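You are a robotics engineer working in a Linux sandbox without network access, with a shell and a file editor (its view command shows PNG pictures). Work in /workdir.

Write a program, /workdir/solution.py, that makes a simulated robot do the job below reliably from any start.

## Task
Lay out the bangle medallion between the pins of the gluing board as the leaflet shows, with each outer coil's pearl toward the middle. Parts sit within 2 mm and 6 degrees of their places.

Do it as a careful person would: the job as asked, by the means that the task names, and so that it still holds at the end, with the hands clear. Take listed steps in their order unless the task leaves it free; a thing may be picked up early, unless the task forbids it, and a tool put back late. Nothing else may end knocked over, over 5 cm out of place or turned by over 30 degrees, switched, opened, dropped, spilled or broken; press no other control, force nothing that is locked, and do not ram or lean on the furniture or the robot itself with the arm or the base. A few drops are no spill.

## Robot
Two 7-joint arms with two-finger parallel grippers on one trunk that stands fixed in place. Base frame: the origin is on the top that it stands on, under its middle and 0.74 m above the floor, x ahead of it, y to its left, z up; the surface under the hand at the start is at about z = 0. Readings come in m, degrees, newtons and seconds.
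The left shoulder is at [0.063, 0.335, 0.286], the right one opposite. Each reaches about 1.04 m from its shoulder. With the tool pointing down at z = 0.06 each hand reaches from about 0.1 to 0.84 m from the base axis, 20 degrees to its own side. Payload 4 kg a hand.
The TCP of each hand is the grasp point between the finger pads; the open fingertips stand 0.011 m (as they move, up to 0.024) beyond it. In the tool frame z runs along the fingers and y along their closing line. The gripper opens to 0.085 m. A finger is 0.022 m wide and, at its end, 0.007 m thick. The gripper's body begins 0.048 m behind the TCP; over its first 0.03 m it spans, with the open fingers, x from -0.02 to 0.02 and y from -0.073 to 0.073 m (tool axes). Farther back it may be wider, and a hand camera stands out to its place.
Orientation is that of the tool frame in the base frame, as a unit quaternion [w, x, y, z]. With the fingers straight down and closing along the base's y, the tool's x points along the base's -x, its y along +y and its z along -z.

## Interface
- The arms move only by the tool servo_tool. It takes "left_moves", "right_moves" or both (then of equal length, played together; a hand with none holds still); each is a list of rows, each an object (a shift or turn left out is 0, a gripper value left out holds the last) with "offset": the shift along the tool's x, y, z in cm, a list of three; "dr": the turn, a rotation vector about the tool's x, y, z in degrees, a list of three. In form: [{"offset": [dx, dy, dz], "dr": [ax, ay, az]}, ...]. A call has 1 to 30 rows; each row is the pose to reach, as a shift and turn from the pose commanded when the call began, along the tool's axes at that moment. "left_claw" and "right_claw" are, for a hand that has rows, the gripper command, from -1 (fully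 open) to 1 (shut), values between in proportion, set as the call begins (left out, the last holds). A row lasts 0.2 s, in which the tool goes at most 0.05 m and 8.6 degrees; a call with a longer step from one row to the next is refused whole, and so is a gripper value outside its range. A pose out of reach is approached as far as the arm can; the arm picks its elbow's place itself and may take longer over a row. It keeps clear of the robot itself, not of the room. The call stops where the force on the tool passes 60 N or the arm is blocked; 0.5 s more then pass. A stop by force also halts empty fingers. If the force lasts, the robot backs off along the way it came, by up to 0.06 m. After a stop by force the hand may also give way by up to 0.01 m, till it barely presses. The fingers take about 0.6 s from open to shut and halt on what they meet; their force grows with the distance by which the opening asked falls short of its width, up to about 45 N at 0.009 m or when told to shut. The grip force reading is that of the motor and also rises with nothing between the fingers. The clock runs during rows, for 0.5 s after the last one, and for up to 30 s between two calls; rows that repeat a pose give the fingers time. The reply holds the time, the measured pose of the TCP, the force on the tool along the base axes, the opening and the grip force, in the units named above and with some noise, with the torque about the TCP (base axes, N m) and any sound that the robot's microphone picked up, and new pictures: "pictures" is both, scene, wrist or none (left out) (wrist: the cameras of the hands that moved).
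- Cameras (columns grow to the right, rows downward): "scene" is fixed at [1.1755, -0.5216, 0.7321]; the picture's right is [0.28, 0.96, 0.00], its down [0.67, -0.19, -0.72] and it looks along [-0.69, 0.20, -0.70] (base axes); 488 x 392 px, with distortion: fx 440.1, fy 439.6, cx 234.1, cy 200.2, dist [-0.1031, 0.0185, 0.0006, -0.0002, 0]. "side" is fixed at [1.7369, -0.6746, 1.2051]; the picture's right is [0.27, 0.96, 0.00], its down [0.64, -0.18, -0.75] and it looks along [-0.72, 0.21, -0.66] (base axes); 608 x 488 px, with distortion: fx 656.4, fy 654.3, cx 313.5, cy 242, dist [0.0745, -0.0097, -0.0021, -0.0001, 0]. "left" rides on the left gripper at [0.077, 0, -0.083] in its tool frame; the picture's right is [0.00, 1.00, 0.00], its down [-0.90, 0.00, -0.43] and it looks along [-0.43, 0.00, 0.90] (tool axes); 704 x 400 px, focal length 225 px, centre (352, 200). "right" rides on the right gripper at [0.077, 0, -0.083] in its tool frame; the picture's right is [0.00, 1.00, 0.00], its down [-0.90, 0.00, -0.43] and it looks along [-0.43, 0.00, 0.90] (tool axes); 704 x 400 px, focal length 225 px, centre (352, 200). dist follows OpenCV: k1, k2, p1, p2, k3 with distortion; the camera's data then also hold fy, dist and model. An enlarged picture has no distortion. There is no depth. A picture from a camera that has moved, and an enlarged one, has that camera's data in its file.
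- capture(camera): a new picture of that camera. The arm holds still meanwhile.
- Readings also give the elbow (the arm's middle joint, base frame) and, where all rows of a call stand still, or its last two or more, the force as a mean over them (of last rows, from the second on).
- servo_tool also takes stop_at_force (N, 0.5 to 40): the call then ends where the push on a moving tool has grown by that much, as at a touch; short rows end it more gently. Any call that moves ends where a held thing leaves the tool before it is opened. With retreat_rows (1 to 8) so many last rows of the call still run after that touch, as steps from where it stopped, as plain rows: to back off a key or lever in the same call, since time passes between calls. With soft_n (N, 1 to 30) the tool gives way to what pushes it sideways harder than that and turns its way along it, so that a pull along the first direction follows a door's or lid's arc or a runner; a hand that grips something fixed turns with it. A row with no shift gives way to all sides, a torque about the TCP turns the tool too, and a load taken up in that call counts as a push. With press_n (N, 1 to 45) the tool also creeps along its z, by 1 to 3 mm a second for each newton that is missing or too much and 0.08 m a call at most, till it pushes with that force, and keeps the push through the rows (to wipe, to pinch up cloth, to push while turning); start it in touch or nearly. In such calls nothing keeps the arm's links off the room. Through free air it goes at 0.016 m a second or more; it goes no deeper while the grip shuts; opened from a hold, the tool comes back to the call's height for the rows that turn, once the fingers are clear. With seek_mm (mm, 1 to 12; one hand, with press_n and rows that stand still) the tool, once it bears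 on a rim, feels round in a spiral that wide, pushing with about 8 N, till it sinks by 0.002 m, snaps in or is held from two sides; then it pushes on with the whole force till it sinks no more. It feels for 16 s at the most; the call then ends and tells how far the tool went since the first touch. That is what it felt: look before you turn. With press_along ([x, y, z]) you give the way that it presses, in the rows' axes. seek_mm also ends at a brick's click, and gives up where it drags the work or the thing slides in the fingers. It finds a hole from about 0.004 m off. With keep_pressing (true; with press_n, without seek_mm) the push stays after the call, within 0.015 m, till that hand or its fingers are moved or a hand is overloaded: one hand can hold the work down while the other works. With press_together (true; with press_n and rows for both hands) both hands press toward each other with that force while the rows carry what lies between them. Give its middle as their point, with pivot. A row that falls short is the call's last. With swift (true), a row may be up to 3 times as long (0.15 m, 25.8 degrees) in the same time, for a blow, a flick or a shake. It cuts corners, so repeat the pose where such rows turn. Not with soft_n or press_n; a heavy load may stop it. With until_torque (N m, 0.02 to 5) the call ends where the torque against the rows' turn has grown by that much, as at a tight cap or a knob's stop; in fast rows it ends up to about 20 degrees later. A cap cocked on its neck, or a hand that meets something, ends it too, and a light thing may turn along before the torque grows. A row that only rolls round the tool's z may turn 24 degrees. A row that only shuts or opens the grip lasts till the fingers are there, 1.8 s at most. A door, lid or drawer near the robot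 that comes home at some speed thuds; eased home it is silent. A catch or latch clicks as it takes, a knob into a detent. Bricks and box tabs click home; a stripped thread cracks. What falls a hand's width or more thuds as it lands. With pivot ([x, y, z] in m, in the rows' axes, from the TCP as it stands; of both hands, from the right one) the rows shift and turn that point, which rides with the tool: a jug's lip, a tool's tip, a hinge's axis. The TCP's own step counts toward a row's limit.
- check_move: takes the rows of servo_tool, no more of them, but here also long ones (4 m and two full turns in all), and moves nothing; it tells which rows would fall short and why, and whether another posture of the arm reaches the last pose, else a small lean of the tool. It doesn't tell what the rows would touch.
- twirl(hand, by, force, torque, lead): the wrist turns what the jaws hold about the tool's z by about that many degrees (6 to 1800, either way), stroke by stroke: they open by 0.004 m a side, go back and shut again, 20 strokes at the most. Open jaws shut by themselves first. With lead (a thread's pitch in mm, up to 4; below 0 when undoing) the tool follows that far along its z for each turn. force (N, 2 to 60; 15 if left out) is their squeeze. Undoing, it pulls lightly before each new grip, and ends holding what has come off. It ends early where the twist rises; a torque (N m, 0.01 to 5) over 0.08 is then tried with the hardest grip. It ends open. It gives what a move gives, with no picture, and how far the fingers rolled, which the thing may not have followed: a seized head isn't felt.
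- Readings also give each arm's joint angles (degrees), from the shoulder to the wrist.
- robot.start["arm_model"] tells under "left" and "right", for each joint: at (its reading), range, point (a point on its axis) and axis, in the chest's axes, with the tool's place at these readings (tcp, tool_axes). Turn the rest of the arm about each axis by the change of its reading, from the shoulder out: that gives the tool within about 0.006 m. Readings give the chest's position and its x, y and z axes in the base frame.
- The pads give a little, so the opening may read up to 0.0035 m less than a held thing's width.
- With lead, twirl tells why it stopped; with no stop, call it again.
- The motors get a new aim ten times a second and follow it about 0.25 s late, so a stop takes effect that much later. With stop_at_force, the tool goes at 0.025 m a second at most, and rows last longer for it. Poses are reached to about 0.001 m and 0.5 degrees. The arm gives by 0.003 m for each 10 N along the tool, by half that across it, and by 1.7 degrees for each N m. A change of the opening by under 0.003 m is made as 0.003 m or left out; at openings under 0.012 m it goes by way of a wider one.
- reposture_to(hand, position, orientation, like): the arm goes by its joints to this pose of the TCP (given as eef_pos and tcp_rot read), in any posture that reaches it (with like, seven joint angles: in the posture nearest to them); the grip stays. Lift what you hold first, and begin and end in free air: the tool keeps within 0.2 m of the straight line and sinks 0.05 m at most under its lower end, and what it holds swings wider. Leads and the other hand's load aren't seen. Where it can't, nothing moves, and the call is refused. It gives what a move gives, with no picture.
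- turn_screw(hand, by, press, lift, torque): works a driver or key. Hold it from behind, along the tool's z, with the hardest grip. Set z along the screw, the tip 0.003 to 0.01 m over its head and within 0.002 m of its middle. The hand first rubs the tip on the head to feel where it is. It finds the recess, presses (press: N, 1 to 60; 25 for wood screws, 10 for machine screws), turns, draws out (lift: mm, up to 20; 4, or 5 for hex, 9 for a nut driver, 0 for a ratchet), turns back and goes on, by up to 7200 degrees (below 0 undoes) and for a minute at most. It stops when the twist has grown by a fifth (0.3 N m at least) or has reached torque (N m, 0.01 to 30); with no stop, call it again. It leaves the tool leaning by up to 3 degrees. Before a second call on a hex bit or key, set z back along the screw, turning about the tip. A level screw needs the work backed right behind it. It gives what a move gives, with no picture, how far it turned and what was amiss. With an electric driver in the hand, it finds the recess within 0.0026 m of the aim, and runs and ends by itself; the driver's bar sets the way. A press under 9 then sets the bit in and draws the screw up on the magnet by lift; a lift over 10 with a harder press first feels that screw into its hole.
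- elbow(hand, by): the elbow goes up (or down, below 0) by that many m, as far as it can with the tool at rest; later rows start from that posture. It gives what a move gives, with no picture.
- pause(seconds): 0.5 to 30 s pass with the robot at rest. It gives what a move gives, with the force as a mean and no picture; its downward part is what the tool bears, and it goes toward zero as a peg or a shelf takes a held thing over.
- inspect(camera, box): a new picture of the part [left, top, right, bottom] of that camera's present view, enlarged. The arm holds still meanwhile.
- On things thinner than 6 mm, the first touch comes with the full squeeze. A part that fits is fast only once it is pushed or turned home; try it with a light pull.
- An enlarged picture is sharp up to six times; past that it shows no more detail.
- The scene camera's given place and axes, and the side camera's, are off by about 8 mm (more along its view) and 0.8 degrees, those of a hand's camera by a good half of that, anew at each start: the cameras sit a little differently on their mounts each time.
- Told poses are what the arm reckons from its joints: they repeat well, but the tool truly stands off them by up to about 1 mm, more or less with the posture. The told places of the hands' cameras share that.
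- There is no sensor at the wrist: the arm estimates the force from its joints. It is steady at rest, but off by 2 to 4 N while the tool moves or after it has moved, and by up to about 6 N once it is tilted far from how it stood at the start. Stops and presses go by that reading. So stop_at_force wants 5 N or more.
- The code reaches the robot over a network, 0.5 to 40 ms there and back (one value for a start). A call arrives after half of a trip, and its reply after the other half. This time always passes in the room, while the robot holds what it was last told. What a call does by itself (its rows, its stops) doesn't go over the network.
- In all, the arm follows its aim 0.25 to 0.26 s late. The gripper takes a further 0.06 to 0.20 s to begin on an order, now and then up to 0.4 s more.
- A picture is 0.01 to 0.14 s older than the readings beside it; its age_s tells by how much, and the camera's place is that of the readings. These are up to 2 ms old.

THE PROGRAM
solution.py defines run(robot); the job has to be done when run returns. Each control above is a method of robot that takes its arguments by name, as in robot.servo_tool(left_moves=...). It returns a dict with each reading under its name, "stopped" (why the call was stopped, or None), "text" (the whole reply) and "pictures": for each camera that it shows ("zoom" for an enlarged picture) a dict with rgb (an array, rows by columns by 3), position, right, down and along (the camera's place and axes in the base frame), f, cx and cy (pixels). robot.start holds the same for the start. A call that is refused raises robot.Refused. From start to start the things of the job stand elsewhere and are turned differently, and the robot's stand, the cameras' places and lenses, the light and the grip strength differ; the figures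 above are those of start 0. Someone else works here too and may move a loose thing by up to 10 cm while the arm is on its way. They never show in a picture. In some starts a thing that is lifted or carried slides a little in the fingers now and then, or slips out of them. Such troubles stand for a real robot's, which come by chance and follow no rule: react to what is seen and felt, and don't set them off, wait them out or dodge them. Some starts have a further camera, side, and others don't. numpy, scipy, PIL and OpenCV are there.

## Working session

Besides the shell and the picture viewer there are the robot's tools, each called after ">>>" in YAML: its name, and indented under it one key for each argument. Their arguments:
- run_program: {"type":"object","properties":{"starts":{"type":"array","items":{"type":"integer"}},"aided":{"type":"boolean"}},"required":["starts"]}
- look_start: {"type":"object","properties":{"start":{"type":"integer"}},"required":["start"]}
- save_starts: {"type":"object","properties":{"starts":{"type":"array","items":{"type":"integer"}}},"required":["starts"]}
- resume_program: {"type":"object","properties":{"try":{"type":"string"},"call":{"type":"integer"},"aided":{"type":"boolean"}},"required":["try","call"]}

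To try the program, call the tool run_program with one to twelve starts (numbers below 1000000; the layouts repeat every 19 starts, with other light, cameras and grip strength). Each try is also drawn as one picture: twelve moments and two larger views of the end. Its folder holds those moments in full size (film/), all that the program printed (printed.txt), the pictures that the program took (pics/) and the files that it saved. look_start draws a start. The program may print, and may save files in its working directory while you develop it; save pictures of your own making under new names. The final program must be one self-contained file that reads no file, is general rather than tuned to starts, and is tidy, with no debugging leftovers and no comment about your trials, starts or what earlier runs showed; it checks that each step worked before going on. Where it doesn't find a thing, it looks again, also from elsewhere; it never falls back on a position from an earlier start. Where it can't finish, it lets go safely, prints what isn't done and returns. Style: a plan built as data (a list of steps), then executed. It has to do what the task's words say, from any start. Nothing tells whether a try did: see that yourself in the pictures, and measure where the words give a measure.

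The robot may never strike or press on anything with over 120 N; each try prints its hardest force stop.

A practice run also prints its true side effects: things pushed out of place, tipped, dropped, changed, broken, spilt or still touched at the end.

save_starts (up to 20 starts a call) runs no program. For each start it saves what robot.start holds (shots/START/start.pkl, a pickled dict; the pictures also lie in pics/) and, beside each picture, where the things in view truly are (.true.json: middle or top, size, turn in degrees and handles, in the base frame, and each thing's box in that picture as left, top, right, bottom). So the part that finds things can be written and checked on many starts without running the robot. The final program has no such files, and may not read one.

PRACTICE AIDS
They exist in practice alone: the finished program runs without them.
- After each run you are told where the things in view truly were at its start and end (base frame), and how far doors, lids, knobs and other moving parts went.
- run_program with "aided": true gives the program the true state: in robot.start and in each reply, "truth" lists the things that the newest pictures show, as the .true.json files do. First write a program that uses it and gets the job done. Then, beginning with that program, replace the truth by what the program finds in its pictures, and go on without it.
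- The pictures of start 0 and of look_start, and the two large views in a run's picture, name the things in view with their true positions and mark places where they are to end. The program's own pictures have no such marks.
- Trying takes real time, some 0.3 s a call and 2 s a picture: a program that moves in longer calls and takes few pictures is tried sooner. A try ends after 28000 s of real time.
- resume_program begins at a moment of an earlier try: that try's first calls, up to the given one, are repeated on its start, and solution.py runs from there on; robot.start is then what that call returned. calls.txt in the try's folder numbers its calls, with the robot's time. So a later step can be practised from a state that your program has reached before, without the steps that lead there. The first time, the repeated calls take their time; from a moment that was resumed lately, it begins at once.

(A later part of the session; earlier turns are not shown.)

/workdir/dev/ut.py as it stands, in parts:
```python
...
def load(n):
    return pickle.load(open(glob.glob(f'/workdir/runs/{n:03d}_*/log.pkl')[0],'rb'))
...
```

View /workdir/dev/a.png

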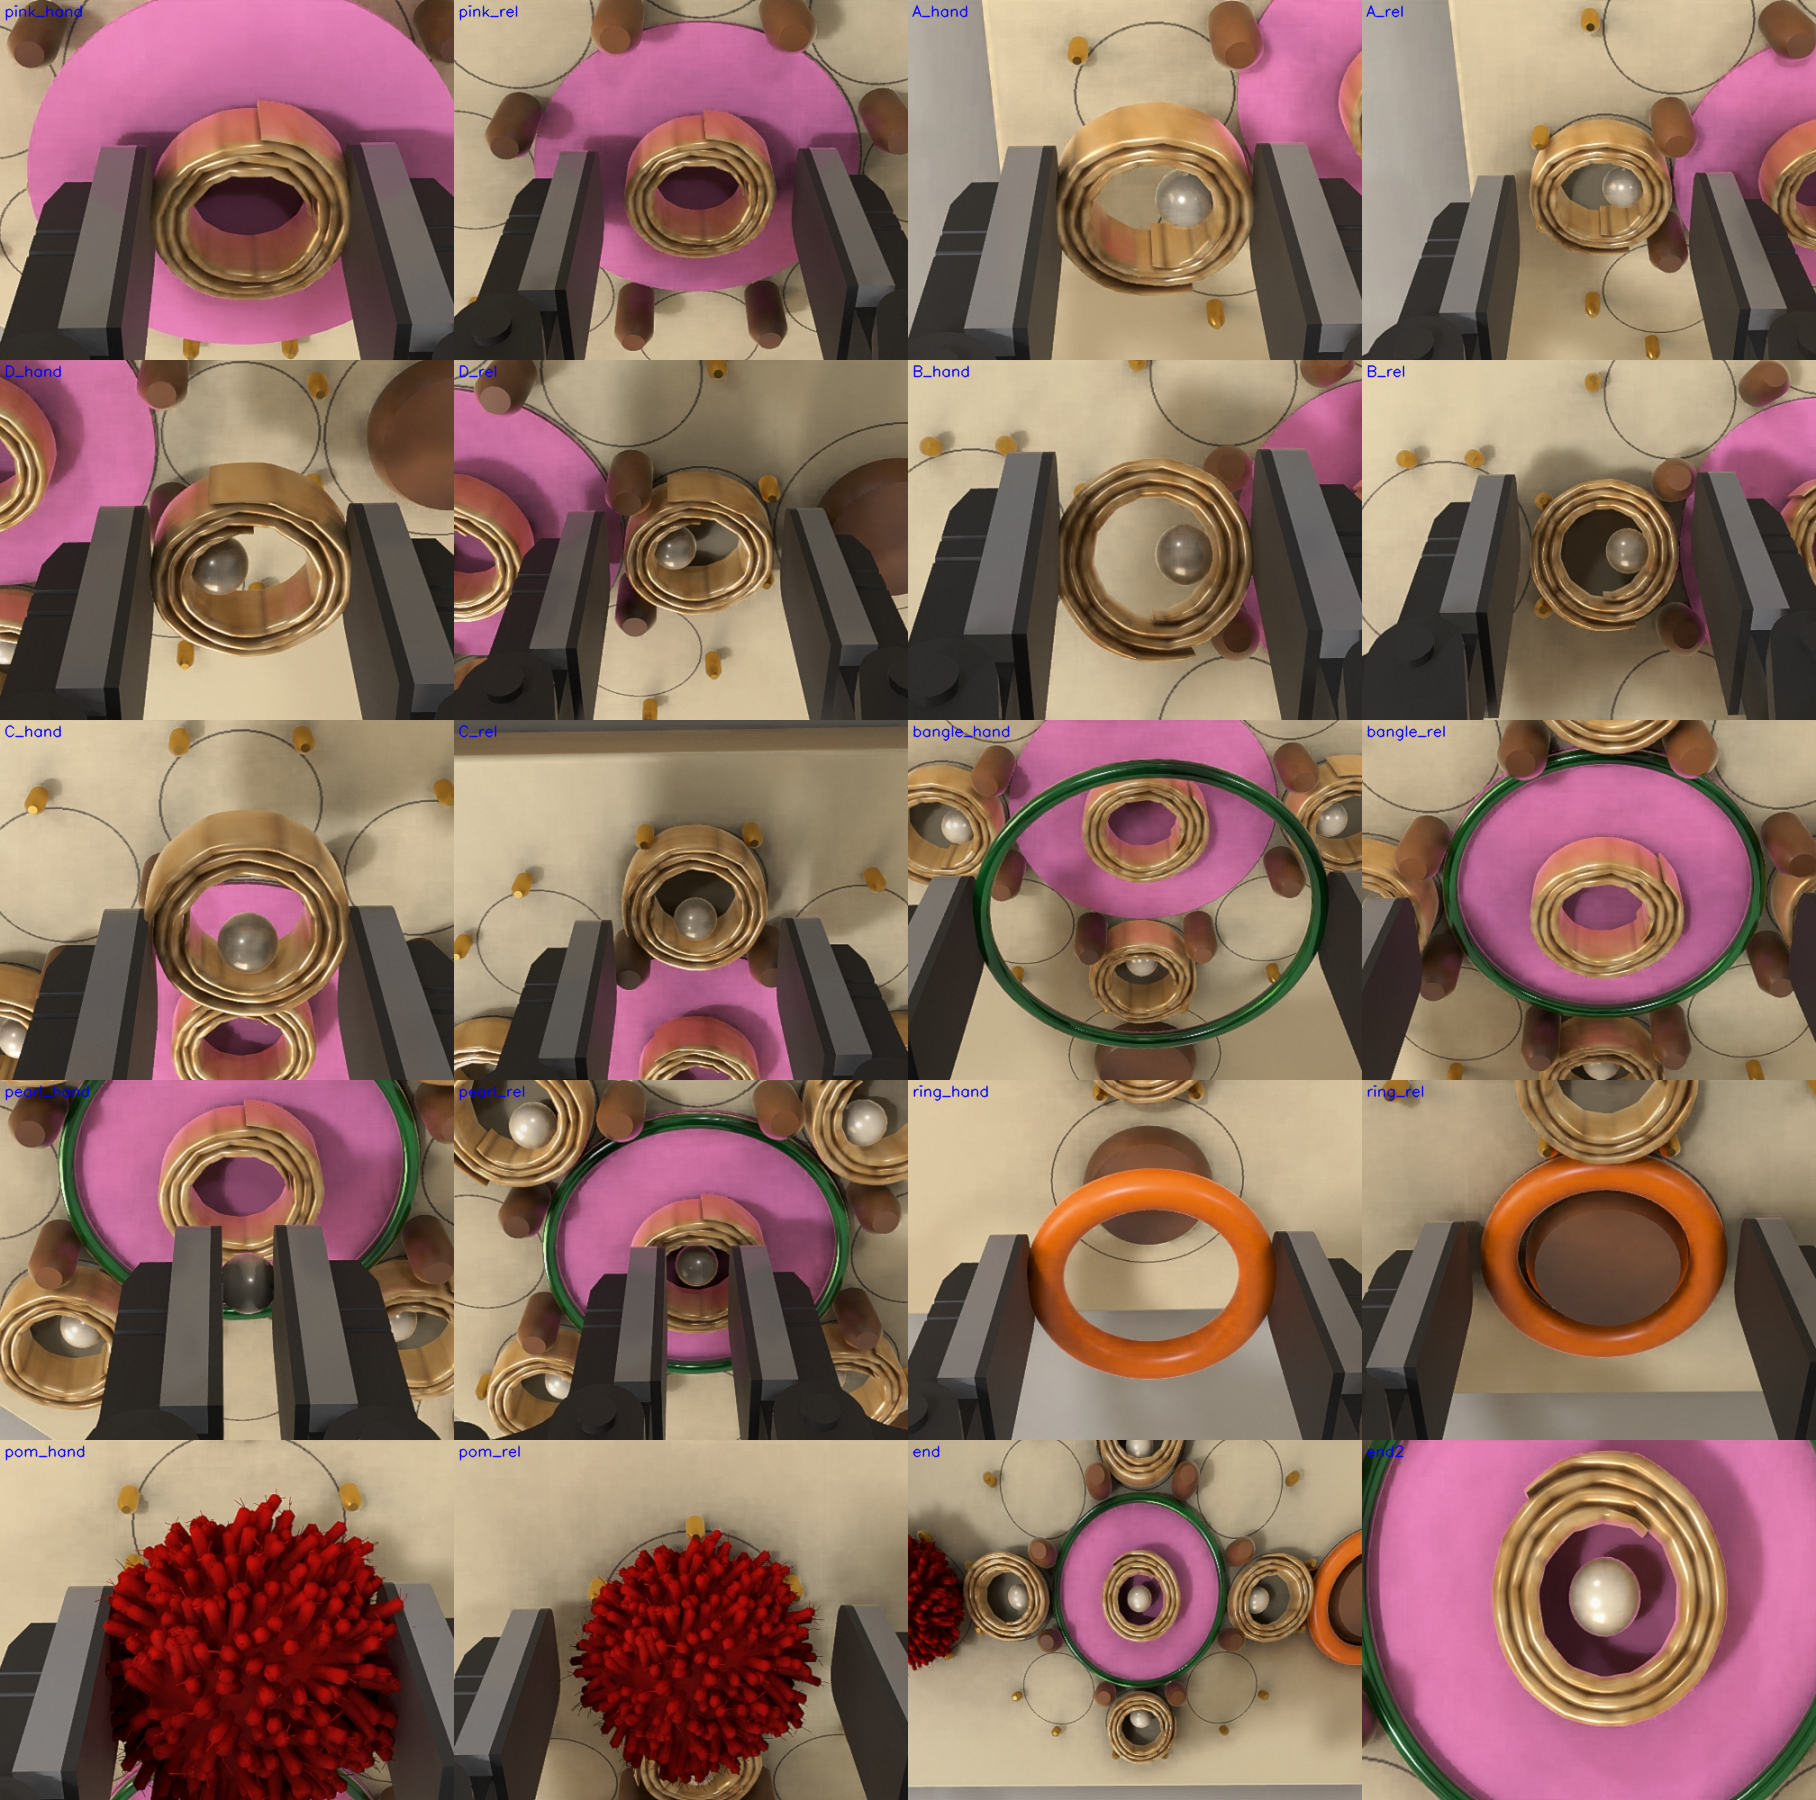

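```bash
cd /workdir; df -h . | tail -1
cd dev; cat > gr.py <<'E'
from ut import *
from scipy import ndimage as ndi
m=np.load('polar.npy')[0]; m=np.nan_to_num(m,nan=np.nanmean(m))
rid=ndi.gaussian_filter(m,(4,6),order=(2,0),mode='wrap')
r=np.arange(0,17,.04); out=[]; cur=9.35
for a in np.arange(270,270+745,1.0):
    col=rid[:,int(a%360*4)]; k=np.where(abs(r-cur)<0.3)[0]; j=k[col[k].argmax()]
    d=0.5*(col[j-1]-col[j+1])/(col[j-1]-2*col[j]+col[j+1]); cur=r[j]+np.clip(d,-1,1)*.04; out.append(cur)
out=np.array(out); print(np.round(out[::6]*100).astype(int).tolist(),len(out[::6]))
E
python3 gr.py
```

```text
/dev/vda        252G  1.6G   80G   2% /
[943, 956, 982, 1001, 1003, 1015, 1032, 1051, 1053, 1059, 1065, 1075, 1088, 1092, 1092, 1094, 1097, 1103, 1104, 1099, 1097, 1098, 1098, 1093, 1089, 1085, 1077, 1067, 1062, 1057, 1059, 1057, 1051, 1046, 1051, 1059, 1064, 1070, 1079, 1092, 1107, 1106, 1105, 1107, 1113, 1121, 1126, 1120, 1116, 1115, 1123, 1129, 1123, 1116, 1114, 1121, 1129, 1130, 1132, 1138, 1149, 1171, 1182, 1191, 1203, 1213, 1219, 1216, 1225, 1233, 1242, 1249, 1253, 1258, 1267, 1269, 1273, 1282, 1291, 1283, 1278, 1278, 1282, 1290, 1281, 1273, 1270, 1265, 1268, 1274, 1260, 1258, 1258, 1265, 1259, 1261, 1268, 1277, 1288, 1292, 1295, 1298, 1308, 1311, 1306, 1305, 1303, 1303, 1302, 1298, 1289, 1284, 1282, 1289, 1293, 1285, 1294, 1304, 1305, 1313, 1329, 1352, 1362, 1381, 1406] 125
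```

```bash
cd /workdir; ls; ls dev runs shots/0 shots/0/pics
```

```text
dev
pics
runs
shots
solution.py
start0
dev:
a.png
b.png
ba0.pkl
ba0.py
cp.pkl
gr.py
leaflet.png
lib0.py
m1.png
m2.png
pins.py
polar.npy
q.py
rect.py
sp.py
sp2.py
ut.py

runs:
002_start0
003_start1
004_start1
005_start1
006_start1
007_start1
008_start1
009_start1

shots/0:
pics
start.pkl

shots/0/pics:
000_left.json
000_left.png
000_left.true.json
000_right.json
000_right.png
000_right.true.json
000_scene.json
000_scene.png
000_scene.true.json
000_side.json
000_side.png
000_side.true.json
```

```bash
cd /workdir; cat dev/lib0.py; cat dev/ut.py; cat dev/ba0.py
```

```text
import numpy as np, cv2, json, pickle, time
from scipy.spatial.transform import Rotation as Rot

def quat_R(q): return Rot.from_quat([q[1],q[2],q[3],q[0]]).as_matrix()
def Rz(a): return Rot.from_euler('z',a,degrees=True).as_matrix()
def down(yaw, tilt=0.0, roll=0.0):
    """tool down; camera looks toward heading yaw; tilt>0 raises the fingers toward the heading"""
    base=np.diag([-1.,1.,-1.])
    return Rz(yaw)@Rot.from_euler('y',-tilt,degrees=True).as_matrix()@Rot.from_euler('x',roll,degrees=True).as_matrix()@base
CAM=np.array([0.077,0,-0.083])
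LOG=[]
class Arm:
    def __init__(s,robot,side):
        s.robot,s.side=robot,side
        s.last=robot.start
    def meas(s): return np.array(s.last[s.side+'_eef_pos'],float), quat_R(s.last[s.side+'_tcp_rot'])
    def note(s,tag):
        LOG.append(dict(tag=tag,**{k:v for k,v in s.last.items() if k!='arm_model'}))
    def go(s,p,R=None,step=0.04,astep=8,claw=None,hold=1,**kw):
        p=np.array(p,float); p0,R0=s.meas(); R=R0 if R is None else R
        while True:
            p0,R0=s.meas()
            d=R0.T@(p-p0); rv=Rot.from_matrix(R0.T@R).as_rotvec(degrees=True)
            n=int(max(1,np.ceil(np.linalg.norm(d)/step),np.ceil(np.linalg.norm(rv)/astep)))
            m=min(n,30-hold)
            rows=[{"offset":(d*100*k/n).tolist(),"dr":(rv*k/n).tolist()} for k in range(1,m+1)]
            rows+=[rows[-1]]*hold
            a={s.side+'_moves':rows}
            if claw is not None: a[s.side+'_claw']=claw
            t=time.time()
            s.last=s.robot.servo_tool(**a,**kw)
            if s.last['stopped'] or m==n:
                p1,R1=s.meas()
                print('go',np.round(p,4),'err',np.round((p1-p)*1e3,1),np.round(Rot.from_matrix(R1@R.T).as_rotvec(degrees=True),1),'q',np.round(s.last[s.side+'_joint angles']).astype(int),'F',s.last[s.side+'_wrist_force'],'op',s.last[s.side+'_opening'],s.last[s.side+'_gripper_force'],s.last['stopped'] or '','%.1f'%(time.time()-t))
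                return s.last
    def look_from(s,cam,R,**kw): return s.go(np.array(cam)-R@CAM,R,**kw)
    def pix(s,X):
        p,R=s.meas(); v=R.T@(np.array(X)-p)-CAM
        al=np.array([-0.43,0,0.903]); dn=np.array([-0.903,0,-0.43])
        return np.array([352+224.6*v[1]/(v@al),200+224.6*(v@dn)/(v@al)])
    def zoom_at(s,X,z,tag):
        u,v=s.pix(X); w,h=704/z,400/z
        u=np.clip(u,w/2,704-w/2); v=np.clip(v,h/2,400-h/2)
        s.last={**s.last,**s.robot.inspect(camera=s.side,box=[int(round(b)) for b in (u-w/2,v-h/2,u+w/2,v+h/2)])}; s.note(tag)
def dump(): pickle.dump(LOG,open('log.pkl','wb'))
def tipz(w): return 0.011+0.05715*(np.sqrt(1-(np.sin(np.radians(-5.3))+w/2/.05715)**2)-np.cos(np.radians(40.6)))
def claw(w): return float(np.clip(1-w/0.0425,-1,1))
def quiet(a,p,R=None,**kw):
    import io,contextlib
    with contextlib.redirect_stdout(io.StringIO()): return a.go(p,R,**kw)
def fine(a,p,R,tol=0.00035,n=5):
    for i in range(n):
        e=a.meas()[0]-p
        if np.hypot(*e[:2])<tol and abs(e[2])<0.0006: break
        quiet(a,p,R,hold=0)
    print('  fine',i,np.round((a.meas()[0]-p)*1e3,1))
def rd(a,t=''): print('  ',t,'z %.1f'%(a.meas()[0][2]*1e3),'F',a.last[a.side+'_wrist_force'],'op',a.last[a.side+'_opening'],a.last[a.side+'_gripper_force'],a.last['stopped'] or '')
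def grip(a,w,n=4):
    a.last=a.robot.servo_tool(**{a.side+'_moves':[{}]*n,a.side+'_claw':claw(w)})
import pickle,cv2,numpy as np,glob,json
def load(n):
    return pickle.load(open(glob.glob(f'/workdir/runs/{n:03d}_*/log.pkl')[0],'rb'))
def sheet(ims,fn,cols=2,labels=None,size=None,bgr=False):
    ims=[np.ascontiguousarray(i if bgr or i.ndim==2 else i[...,::-1]) for i in ims]
    ims=[cv2.cvtColor(i,cv2.COLOR_GRAY2BGR) if i.ndim==2 else i for i in ims]
    size=size or ims[0].shape[1::-1]
    ims=[cv2.resize(i,size,interpolation=cv2.INTER_AREA) if i.shape[1::-1]!=tuple(size) else i.copy() for i in ims]
    if labels:
        for i,l in zip(ims,labels): cv2.putText(i,str(l),(4,16),0,0.5,(255,0,0),1,cv2.LINE_AA)
    while len(ims)%cols: ims.append(np.zeros_like(ims[0]))
    cv2.imwrite('/workdir/dev/'+fn,np.vstack([np.hstack(ims[k:k+cols]) for k in range(0,len(ims),cols)]))
def camKR(c):
    return np.array([[c['f'],0,c['cx']],[0,c.get('fy',c['f']),c['cy']],[0,0,1.]]),np.array([c['right'],c['down'],c['along']],float),np.array(c['position'],float)
def ortho(c,centre,yaw,half,res,z):
    K,R,p=camKR(c); a=np.radians(yaw); u=np.array([np.cos(a),np.sin(a),0]); v=np.array([np.sin(a),-np.cos(a),0])
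    o=np.array([centre[0],centre[1],z])-u*half[0]-v*half[1]
    H=K@R@np.c_[u*res,v*res,o-p]
    return cv2.warpPerspective(c['rgb'],H,(int(2*half[0]/res),int(2*half[1]/res)),flags=cv2.INTER_LINEAR|cv2.WARP_INVERSE_MAP)
from scipy.spatial.transform import Rotation as Rot
H1=np.r_[np.array([-2.96,-0.93,6.70])*1e-3,np.radians([-0.139,0.117,0.813])]
def corr(p,h=H1):
    K,R,c=camKR(p);R2=Rot.from_rotvec(h[3:]).as_matrix().T@R
    return {**p,'position':c+R.T@h[:3],'right':R2[0],'down':R2[1],'along':R2[2]}
np.set_printoptions(precision=2,suppress=True,linewidth=160)
from ut import *
from scipy.spatial.transform import Rotation as Rot
from scipy.optimize import least_squares
from scipy import ndimage as ndi
np.set_printoptions(precision=3,suppress=True,linewidth=160)
L=load(6)
L=[l for l in L if not l['tag'].startswith(('fing','det'))]
P=[l['pictures']['zoom'] for l in L]
def model(m):
    r0,rc,dc,rr,dr,rp,dp=m
    C=[(0,0,r0,90)]+[(dc*np.cos(a),dc*np.sin(a),rc,40) for a in np.arange(8)*np.pi/4]+[(dr,0,rr,60),(-dp,0,rp,50)]
    X=[];T=[]
    for x,y,r,n in C:
        a=np.arange(n)*2*np.pi/n
        X.append(np.c_[x+r*np.cos(a),y+r*np.sin(a),0*a]);T.append(np.c_[-np.sin(a),np.cos(a),0*a])
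    return np.vstack(X),np.vstack(T)
m0=np.array([33.5,15,49.6,24,89,20,86.5])*1e-3
def proj(K,R,c,X):
    v=(X-c)@R.T; return v[:,:2]/v[:,2:]*K[0,0]+K[:2,2]
def fixed(R,c,h): return Rot.from_rotvec(h[3:]).as_matrix().T@R, c+R.T@h[:3]
def toW(b,X): return X@Rot.from_euler('z',b[3]).as_matrix().T+b[:3]
def ridge(g,p,n,w):
    s=np.arange(-w-4,w+4.01,0.5)
    q=p[:,None]+s[None,:,None]*n[:,None]
    prof=ndi.map_coordinates(g,[q[...,1],q[...,0]],order=1,cval=np.nan)
    r=np.minimum(prof[:,:-10],prof[:,10:])-prof[:,5:-5]
    r2=(prof[:,:-10]+prof[:,10:])/2-prof[:,5:-5]
    r=np.nan_to_num(r);r2=np.nan_to_num(r2); ss=s[5:-5]
    k=np.clip(np.argmax(r*(1-0.3*np.abs(ss)/w),1),1,len(ss)-2); i=np.arange(len(p))
    a,b,c=r2[i,k-1],r2[i,k],r2[i,k+1]
    d=np.clip(0.5*(a-c)/np.minimum(a-2*b+c,-1e-6),-1,1)
    return p+(ss[k]+0.5*d)[:,None]*n, r[i,k]>0.06
G=[cv2.GaussianBlur(np.log(p['rgb'].astype(np.float32).mean(2)+10),(0,0),0.7) for p in P]
cams=[camKR(p) for p in P]
b=np.array([0.4967,-0.4508,0.018,np.radians(225)]);h=np.zeros(6);m=m0.copy()
def obs(b,h,m,w,dv=None):
    X,T=model(m);O=[]
    for j,(g,(K,R,c)) in enumerate(zip(G,cams)):
        R,c=fixed(R,c,h)
        if dv is not None: R,c=fixed(R,c,dv[j])
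        p=proj(K,R,c,toW(b,X));t=proj(K,R,c,toW(b,X+1e-4*T))-p;t/=np.linalg.norm(t,axis=1)[:,None];n=np.c_[t[:,1],-t[:,0]]
        q,ok=ridge(g,p,n,w);O.append((np.where(ok)[0],q[ok],n[ok]))
    return O
def res(b,h,m,O,dv=None):
    X=toW(b,model(m)[0]);out=[]
    for j,((i,q,n),(K,R,c)) in enumerate(zip(O,cams)):
        R,c=fixed(R,c,h)
        if dv is not None: R,c=fixed(R,c,dv[j])
        out.append(((proj(K,R,c,X[i])-q)*n).sum(1))
    return out
for w in (14,10,6,4):
    O=obs(b,h,m,w)
    s=least_squares(lambda x:np.concatenate(res(x[:4],x[4:],m,O)),np.r_[b,h],loss='cauchy',f_scale=w/4,x_scale=1e-3)
    b,h=s.x[:4],s.x[4:];print(w,b[:3]*1e3,np.degrees(b[3]),h[:3]*1e3,np.degrees(h[3:]),np.median(abs(s.fun)),len(s.fun))
dv=np.zeros((len(P),6))
for w in (4,3,2):
    O=obs(b,h,m,w,dv)
    f=lambda x:np.r_[np.concatenate(res(x[:4],x[4:10],x[10:17],O,x[17:].reshape(-1,6))),(x[17:].reshape(-1,6)/[4e-4,4e-4,4e-4,1e-3,1e-3,1e-3]).ravel()*0.2]
    s=least_squares(f,np.r_[b,h,m,dv.ravel()],loss='soft_l1',f_scale=0.3,x_scale=1e-3,max_nfev=15)
    b,h,m,dv=s.x[:4],s.x[4:10],s.x[10:17],s.x[17:].reshape(-1,6)
    print(w,b[:3]*1e3,np.degrees(b[3]),h[:3]*1e3,np.degrees(h[3:]),m*1e3,np.median(abs(s.fun)),len(s.fun))
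for l,d,(K,R,c) in zip(L,dv,cams):
    R1,c1=fixed(R,c,h);R2,c2=fixed(R1,c1,d)
    Xc=R2@(b[:3]-c2); e=c1+R1.T@Xc-b[:3]
    print(l['tag'],'board seen off by',e*1e3,np.degrees(R.T@d[3:]))
pickle.dump((b,h,m,dv,[l['tag'] for l in L]),open('ba0.pkl','wb'))
```

```bash
cd /workdir; cat solution.py | tail -120; cat shots/1/pics/000_scene.true.json | head -c 5000
```

```text
import numpy as np, cv2, json, pickle, time
from scipy.spatial.transform import Rotation as Rot

def quat_R(q): return Rot.from_quat([q[1],q[2],q[3],q[0]]).as_matrix()
def Rz(a): return Rot.from_euler('z',a,degrees=True).as_matrix()
def down(yaw, tilt=0.0, roll=0.0):
    """tool down; camera looks toward heading yaw; tilt>0 raises the fingers toward the heading"""
    base=np.diag([-1.,1.,-1.])
    return Rz(yaw)@Rot.from_euler('y',-tilt,degrees=True).as_matrix()@Rot.from_euler('x',roll,degrees=True).as_matrix()@base
CAM=np.array([0.077,0,-0.083])
LOG=[]
class Arm:
    def __init__(s,robot,side):
        s.robot,s.side=robot,side
        s.last=robot.start
    def meas(s): return np.array(s.last[s.side+'_eef_pos'],float), quat_R(s.last[s.side+'_tcp_rot'])
    def note(s,tag):
        LOG.append(dict(tag=tag,**{k:v for k,v in s.last.items() if k!='arm_model'}))
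    def go(s,p,R=None,step=0.04,astep=8,claw=None,hold=1,**kw):
        p=np.array(p,float); p0,R0=s.meas(); R=R0 if R is None else R
        while True:
            p0,R0=s.meas()
            d=R0.T@(p-p0); rv=Rot.from_matrix(R0.T@R).as_rotvec(degrees=True)
            n=int(max(1,np.ceil(np.linalg.norm(d)/step),np.ceil(np.linalg.norm(rv)/astep)))
            m=min(n,30-hold)
            rows=[{"offset":(d*100*k/n).tolist(),"dr":(rv*k/n).tolist()} for k in range(1,m+1)]
            rows+=[rows[-1]]*hold
            a={s.side+'_moves':rows}
            if claw is not None: a[s.side+'_claw']=claw
            t=time.time()
            s.last=s.robot.servo_tool(**a,**kw)
            if s.last['stopped'] or m==n:
                p1,R1=s.meas()
                print('go',np.round(p,4),'err',np.round((p1-p)*1e3,1),np.round(Rot.from_matrix(R1@R.T).as_rotvec(degrees=True),1),'q',np.round(s.last[s.side+'_joint angles']).astype(int),'F',s.last[s.side+'_wrist_force'],'op',s.last[s.side+'_opening'],s.last[s.side+'_gripper_force'],s.last['stopped'] or '','%.1f'%(time.time()-t))
                return s.last
    def look_from(s,cam,R,**kw): return s.go(np.array(cam)-R@CAM,R,**kw)
    def pix(s,X):
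        p,R=s.meas(); v=R.T@(np.array(X)-p)-CAM
        al=np.array([-0.43,0,0.903]); dn=np.array([-0.903,0,-0.43])
        return np.array([352+224.6*v[1]/(v@al),200+224.6*(v@dn)/(v@al)])
    def zoom_at(s,X,z,tag):
        u,v=s.pix(X); w,h=704/z,400/z
        u=np.clip(u,w/2,704-w/2); v=np.clip(v,h/2,400-h/2)
        s.last={**s.last,**s.robot.inspect(camera=s.side,box=[int(round(b)) for b in (u-w/2,v-h/2,u+w/2,v+h/2)])}; s.note(tag)
def dump(): pickle.dump(LOG,open('log.pkl','wb'))
def tipz(w): return 0.011+0.05715*(np.sqrt(1-(np.sin(np.radians(-5.3))+w/2/.05715)**2)-np.cos(np.radians(40.6)))
def claw(w): return float(np.clip(1-w/0.0425,-1,1))
def quiet(a,p,R=None,**kw):
    import io,contextlib
    with contextlib.redirect_stdout(io.StringIO()): return a.go(p,R,**kw)
def fine(a,p,R,tol=0.00035,n=5):
    for i in range(n):
        e=a.meas()[0]-p
        if np.hypot(*e[:2])<tol and abs(e[2])<0.0006: break
        quiet(a,p,R,hold=0)
    print('  fine',i,np.round((a.meas()[0]-p)*1e3,1))
def rd(a,t=''): print('  ',t,'z %.1f'%(a.meas()[0][2]*1e3),'F',a.last[a.side+'_wrist_force'],'op',a.last[a.side+'_opening'],a.last[a.side+'_gripper_force'],a.last['stopped'] or '')
def grip(a,w,n=4):
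    a.last=a.robot.servo_tool(**{a.side+'_moves':[{}]*n,a.side+'_claw':claw(w)})
B=np.array([496.70,-449.56])*1e-3; BY=224.88
def slot(d,ang): a=np.radians(BY+ang); return B+d*1e-3*np.array([np.cos(a),np.sin(a)])
def tcp(xy,z,R,w,x=0.0,up=0.0):
    return np.r_[xy,z]-R@np.array([x,0,tipz(w)-up])
def carry(a,name,xy,z0,R0,xy1,z1,R1,w,wo,wr,sq=0.003,x=0.0,probe=0):
    print(name)
    p=tcp(xy,z0,R0,w,x); quiet(a,np.r_[p[:2],0.085],R0,claw=claw(wo))
    quiet(a,p+[0,0,0.012],R0,step=0.02); quiet(a,p,R0,step=0.006); fine(a,p,R0)
    grip(a,w-sq,5); rd(a,'gripped')
    quiet(a,np.r_[p[:2],0.075],R0,step=0.02); rd(a,'lifted')
    q=tcp(xy1,z1,R1,w,x); quiet(a,np.r_[q[:2],0.075],R1); a.zoom_at(a.meas()[0]+R1@[x,0,tipz(w)],3 if w>0.04 else 4,name+'_hand')
    quiet(a,q+[0,0,0.012],R1,step=0.02); fine(a,q+[0,0,0.012],R1)
    quiet(a,q,R1,step=0.004,hold=2); fine(a,q,R1); rd(a,'down')
    for k in range(probe):
        quiet(a,a.meas()[0]*[0,0,1]+q*[1,1,0]-[0,0,0.0015],R1,hold=2); rd(a,'probe tip %.1f'%((a.meas()[0][2]-tipz(w)-0.018)*1e3))
        if a.last['right_wrist_force'][2]>6: break
    grip(a,wr,5); rd(a,'open')
    a.zoom_at(np.r_[xy1,0.025],3,name+'_rel')
    quiet(a,np.r_[q[:2],0.085],R1,step=0.01)
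def run(robot):
    l=Arm(robot,'left'); quiet(l,[0.27,0.13,0.33])
    a=Arm(robot,'right')
    quiet(a,[0.50,-0.45,0.30],down(50))
    quiet(a,[0.50,-0.45,0.20],down(160))
    carry(a,'pink',[.4711,-.1970],0.0035,down(180),B,0.022,down(180),0.03,0.045,0.038)
    def coil(name,xy,pd,ang,z0,z1,off,tilt=0,x=0.0,probe=0,wr=0.035):
        carry(a,name,np.array(xy)*1e-3,z0,down(pd+off,tilt),slot(49.1,ang),z1,down(BY+ang+180+off,tilt),0.03,0.042,wr,x=x,probe=probe)
    coil('A',(657.58,-467.23),333.98,-90,0.005,0.0315,-90)
    coil('D',(626.46,-520.59),49.61,0,0.003,0.0325,90,probe=8)
    coil('B',(564.51,-563.07),258.45,180,0.002,0.0205,-90,tilt=-38,x=-0.011)
    coil('C',(626.44,-336.9),126.83,90,0.004,0.0225,0,x=0.008,wr=0.033)
    carry(a,'bangle',[.3471,-.2330],0.0150,down(225),B,0.0305,down(225),0.067,0.080,0.072)
    carry(a,'pearl',[.4682,-.2904],0.0148,down(180),B,0.030,down(180),0.009,0.022,0.013,sq=0.002)
    carry(a,'ring',[.3873,-.3160],0.001,down(225),slot(88.93,0),0.0195,down(225),0.048,0.062,0.053)
    carry(a,'pom',[.3042,-.4040],0.008,down(225),slot(85.6,180),0.0265,down(225),0.038,0.062,0.055)
    a.look_from(np.r_[B,0.2],down(135)); a.zoom_at(np.r_[B,0.02],2,'end'); a.zoom_at(np.r_[B,0.02],6,'end2')
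    dump()
{"time_s": 0.0, "things": [{"name": "pink centre piece", "centre": [0.471, -0.198, 0.006], "size": [0.067, 0.067, 0.011], "yaw": -44.0, "tilt": 0, "foot_top_z": [0.0, 0.011], "box": [270, 208, 296, 224]}, {"name": "pearl coil", "centre": [0.626, -0.338, 0.005], "size": [0.03, 0.029, 0.01], "yaw": -53.0, "tilt": 0, "foot_top_z": [0.0, 0.01], "box": [257, 261, 271, 273]}, {"name": "pearl coil", "centre": [0.658, -0.469, 0.005], "size": [0.03, 0.029, 0.01], "yaw": 154.0, "tilt": 0, "foot_top_z": [0.0, 0.01], "box": [203, 288, 219, 303]}, {"name": "pearl coil", "centre": [0.626, -0.521, 0.005], "size": [0.03, 0.029, 0.01], "yaw": -130.0, "tilt": 0, "foot_top_z": [0.0, 0.01], "box": [172, 286, 188, 301]}, {"name": "pearl coil", "centre": [0.735, -0.457, 0.005], "size": [0.03, 0.029, 0.01], "yaw": -51.0, "tilt": 0, "foot_top_z": [0.0, 0.01], "box": [225, 314, 242, 330]}, {"name": "pearl coil", "centre": [0.564, -0.565, 0.005], "size": [0.03, 0.029, 0.01], "yaw": 78.0, "tilt": 0, "foot_top_z": [0.0, 0.01], "box": [143, 273, 159, 286]}, {"name": "pearl coil", "centre": [0.624, -0.606, 0.005], "size": [0.03, 0.029, 0.01], "yaw": -108.0, "tilt": 0, "foot_top_z": [0.0, 0.01], "box": [129, 298, 146, 313]}, {"name": "pearl coil", "centre": [0.518, -0.627, 0.005], "size": [0.03, 0.029, 0.01], "yaw": 147.0, "tilt": 0, "foot_top_z": [0.0, 0.01], "box": [108, 267, 124, 280]}, {"name": "pearl coil", "centre": [0.682, -0.566, 0.005], "size": [0.03, 0.029, 0.01], "yaw": 64.0, "tilt": 0, "foot_top_z": [0.0, 0.01], "box": [159, 313, 176, 329]}, {"name": "thin bangle", "centre": [0.347, -0.234, 0.018], "size": [0.067, 0.067, 0.003], "yaw": 138.0, "tilt": 0, "foot_top_z": [0.016, 0.019], "box": [237, 184, 261, 197]}, {"name": "thin bangle", "centre": [0.281, -0.306, 0.018], "size": [0.067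, 0.067, 0.003], "yaw": 138.0, "tilt": 0, "foot_top_z": [0.016, 0.019], "box": [203, 178, 228, 191]}, {"name": "thin bangle", "centre": [0.215, -0.379, 0.018], "size": [0.067, 0.067, 0.003], "yaw": 138.0, "tilt": 0, "foot_top_z": [0.016, 0.019], "box": [171, 174, 194, 186]}, {"name": "hanging ring", "centre": [0.387, -0.317, 0.004], "size": [0.048, 0.047, 0.007], "yaw": 105.0, "tilt": 0, "foot_top_z": [0.0, 0.007], "box": [218, 203, 237, 215]}, {"name": "tight pompom", "centre": [0.304, -0.405, 0.017], "size": [0.04, 0.038, 0.034], "yaw": -93.0, "tilt": 0, "foot_top_z": [0.0, 0.034], "box": [176, 189, 193, 205]}, {"name": "medallion leaflet", "centre": [0.223, -0.666, 0.133], "size": [0.42, 0.193, 0.265], "yaw": 137.0, "tilt": 0, "foot_top_z": [0.0, 0.265], "box": [-29, 85, 152, 268]}, {"name": "gluing board", "centre": [0.497, -0.451, 0.016], "size": [0.16, 0.26, 0.031], "yaw": 135.0, "tilt": 0, "foot_top_z": [0.0, 0.031], "box": [123, 212, 258, 285]}]}
```

View /workdir/shots/1/pics/000_scene.png

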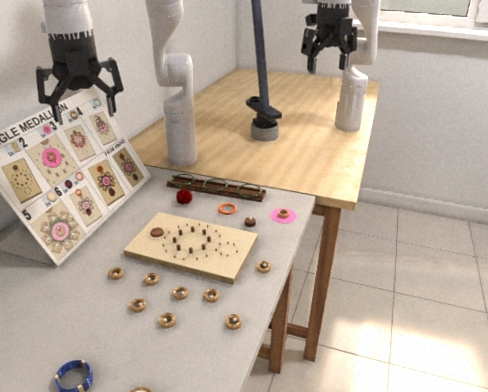

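```bash
cd /workdir/dev; cat > lay.py <<'E'
import json,glob,numpy as np,pickle
for s in range(19):
    T={}
    for f in sorted(glob.glob(f'../shots/{s}/pics/*.true.json')):
        for t in json.load(open(f))['things']:
            T[(t['name'],tuple(t['centre']))]=t
    st=pickle.load(open(f'../shots/{s}/start.pkl','rb'))
    b=[t for t in T.values() if t['name']=='gluing board'][0]
    lf=[t for t in T.values() if 'leaflet' in t['name']]
    print(s,'board',b['centre'][:2],b['yaw'],'leaf',[(l['centre'][:2],l['yaw']) for l in lf],'L',np.round(st['left_eef_pos'],2),'R',np.round(st['right_eef_pos'],2),list(st['pictures']),len(T))
E
python lay.py
```

```text
Traceback (most recent call last):
  File "/workdir/dev/lay.py", line 8, in <module>
    b=[t for t in T.values() if t['name']=='gluing board'][0]
      ~~~~~~~~~~~~~~~~~~~~~~~~~~~~~~~~~~~~~~~~~~~~~~~~~~~~^^^
IndexError: list index out of range
```

```bash
cd /workdir/dev; cat > lay.py <<'E'
import json,glob,numpy as np,pickle
for s in range(19):
    T={};seen=[]
    for f in sorted(glob.glob(f'../shots/{s}/pics/*.true.json')):
        for t in json.load(open(f))['things']:
            T[(t['name'],tuple(t['centre']))]=t
            if 'board' in t['name']: seen.append(f.split('_')[-1].split('.')[0])
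    st=pickle.load(open(f'../shots/{s}/start.pkl','rb'))
    b=[t for t in T.values() if 'board' in t['name']]
    lf=[t for t in T.values() if 'leaflet' in t['name']]
    print(s,'board',[(x['name'],x['centre'][:2],x['yaw']) for x in b],seen,'leaf',[(l['centre'][:2],l['yaw']) for l in lf],'L',np.round(st['left_eef_pos'],2),'R',np.round(st['right_eef_pos'],2),len(st['pictures']),len(T))
E
python lay.py
```

```text
0 board [] [] leaf [([0.32, -0.633], 134.0)] L [ 0.38 -0.01  0.26] R [ 0.39 -0.57  0.3 ] 4 16
1 board [('gluing board', [0.497, -0.451], 135.0)] ['left', 'right', 'scene', 'side'] leaf [([0.223, -0.666], 137.0)] L [ 0.37 -0.04  0.34] R [ 0.43 -0.62  0.32] 4 16
2 board [] [] leaf [([0.229, -0.661], 137.0)] L [ 0.54 -0.07  0.29] R [ 0.41 -0.57  0.28] 4 16
3 board [] [] leaf [([0.291, -0.598], 133.0)] L [ 0.37 -0.04  0.34] R [ 0.41 -0.63  0.29] 4 16
4 board [] [] leaf [([0.27, -0.652], 135.0)] L [ 0.37 -0.06  0.34] R [ 0.37 -0.57  0.35] 4 16
5 board [] [] leaf [] L [0.41 0.45 0.34] R [0.38 0.01 0.26] 4 16
6 board [('gluing board', [0.532, -0.486], 135.0)] ['left', 'right', 'scene', 'side'] leaf [([0.248, -0.657], 139.0)] L [ 0.37 -0.07  0.35] R [ 0.42 -0.65  0.25] 4 16
7 board [] [] leaf [([0.264, -0.672], 123.0)] L [ 0.53 -0.1   0.24] R [ 0.46 -0.62  0.27] 4 16
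8 board [('gluing board', [0.487, 0.461], -135.0)] ['left', 'right', 'scene', 'side'] leaf [] L [0.4  0.48 0.3 ] R [0.37 0.06 0.32] 4 16
9 board [] [] leaf [([0.278, -0.674], 128.0)] L [ 0.54 -0.06  0.28] R [ 0.42 -0.59  0.3 ] 4 16
10 board [('gluing board', [0.497, -0.451], 135.0)] ['left', 'right', 'scene', 'side'] leaf [([0.244, -0.645], 121.0)] L [ 0.38 -0.01  0.34] R [ 0.41 -0.57  0.29] 4 16
11 board [] [] leaf [([0.307, -0.685], 149.0)] L [ 0.54 -0.04  0.3 ] R [ 0.38 -0.5   0.32] 4 16
12 board [] [] leaf [([0.319, -0.728], 137.0)] L [ 0.54 -0.    0.31] R [ 0.44 -0.57  0.28] 4 16
13 board [('gluing board', [0.496, -0.451], 135.0)] ['left', 'right', 'scene', 'side'] leaf [] L [ 0.37 -0.03  0.24] R [ 0.43 -0.48  0.25] 4 16
14 board [('gluing board', [0.496, -0.451], 135.0)] ['left', 'right', 'scene', 'side'] leaf [] L [ 0.54 -0.06  0.29] R [ 0.49 -0.58  0.28] 4 16
15 board [] [] leaf [([0.325, -0.711], 131.0)] L [ 0.37 -0.05  0.34] R [ 0.38 -0.56  0.24] 4 16
16 board [('gluing board', [0.496, -0.451], 135.0)] ['left', 'right', 'scene', 'side'] leaf [] L [ 0.38 -0.03  0.27] R [ 0.47 -0.49  0.32] 4 16
17 board [('gluing board', [0.497, -0.451], 135.0)] ['left', 'right', 'scene', 'side'] leaf [] L [ 0.38 -0.02  0.27] R [ 0.43 -0.46  0.29] 4 16
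18 board [('gluing board', [0.486, 0.461], -135.0)] ['left', 'right', 'scene', 'side'] leaf [] L [0.48 0.53 0.34] R [0.37 0.03 0.3 ] 4 16
```

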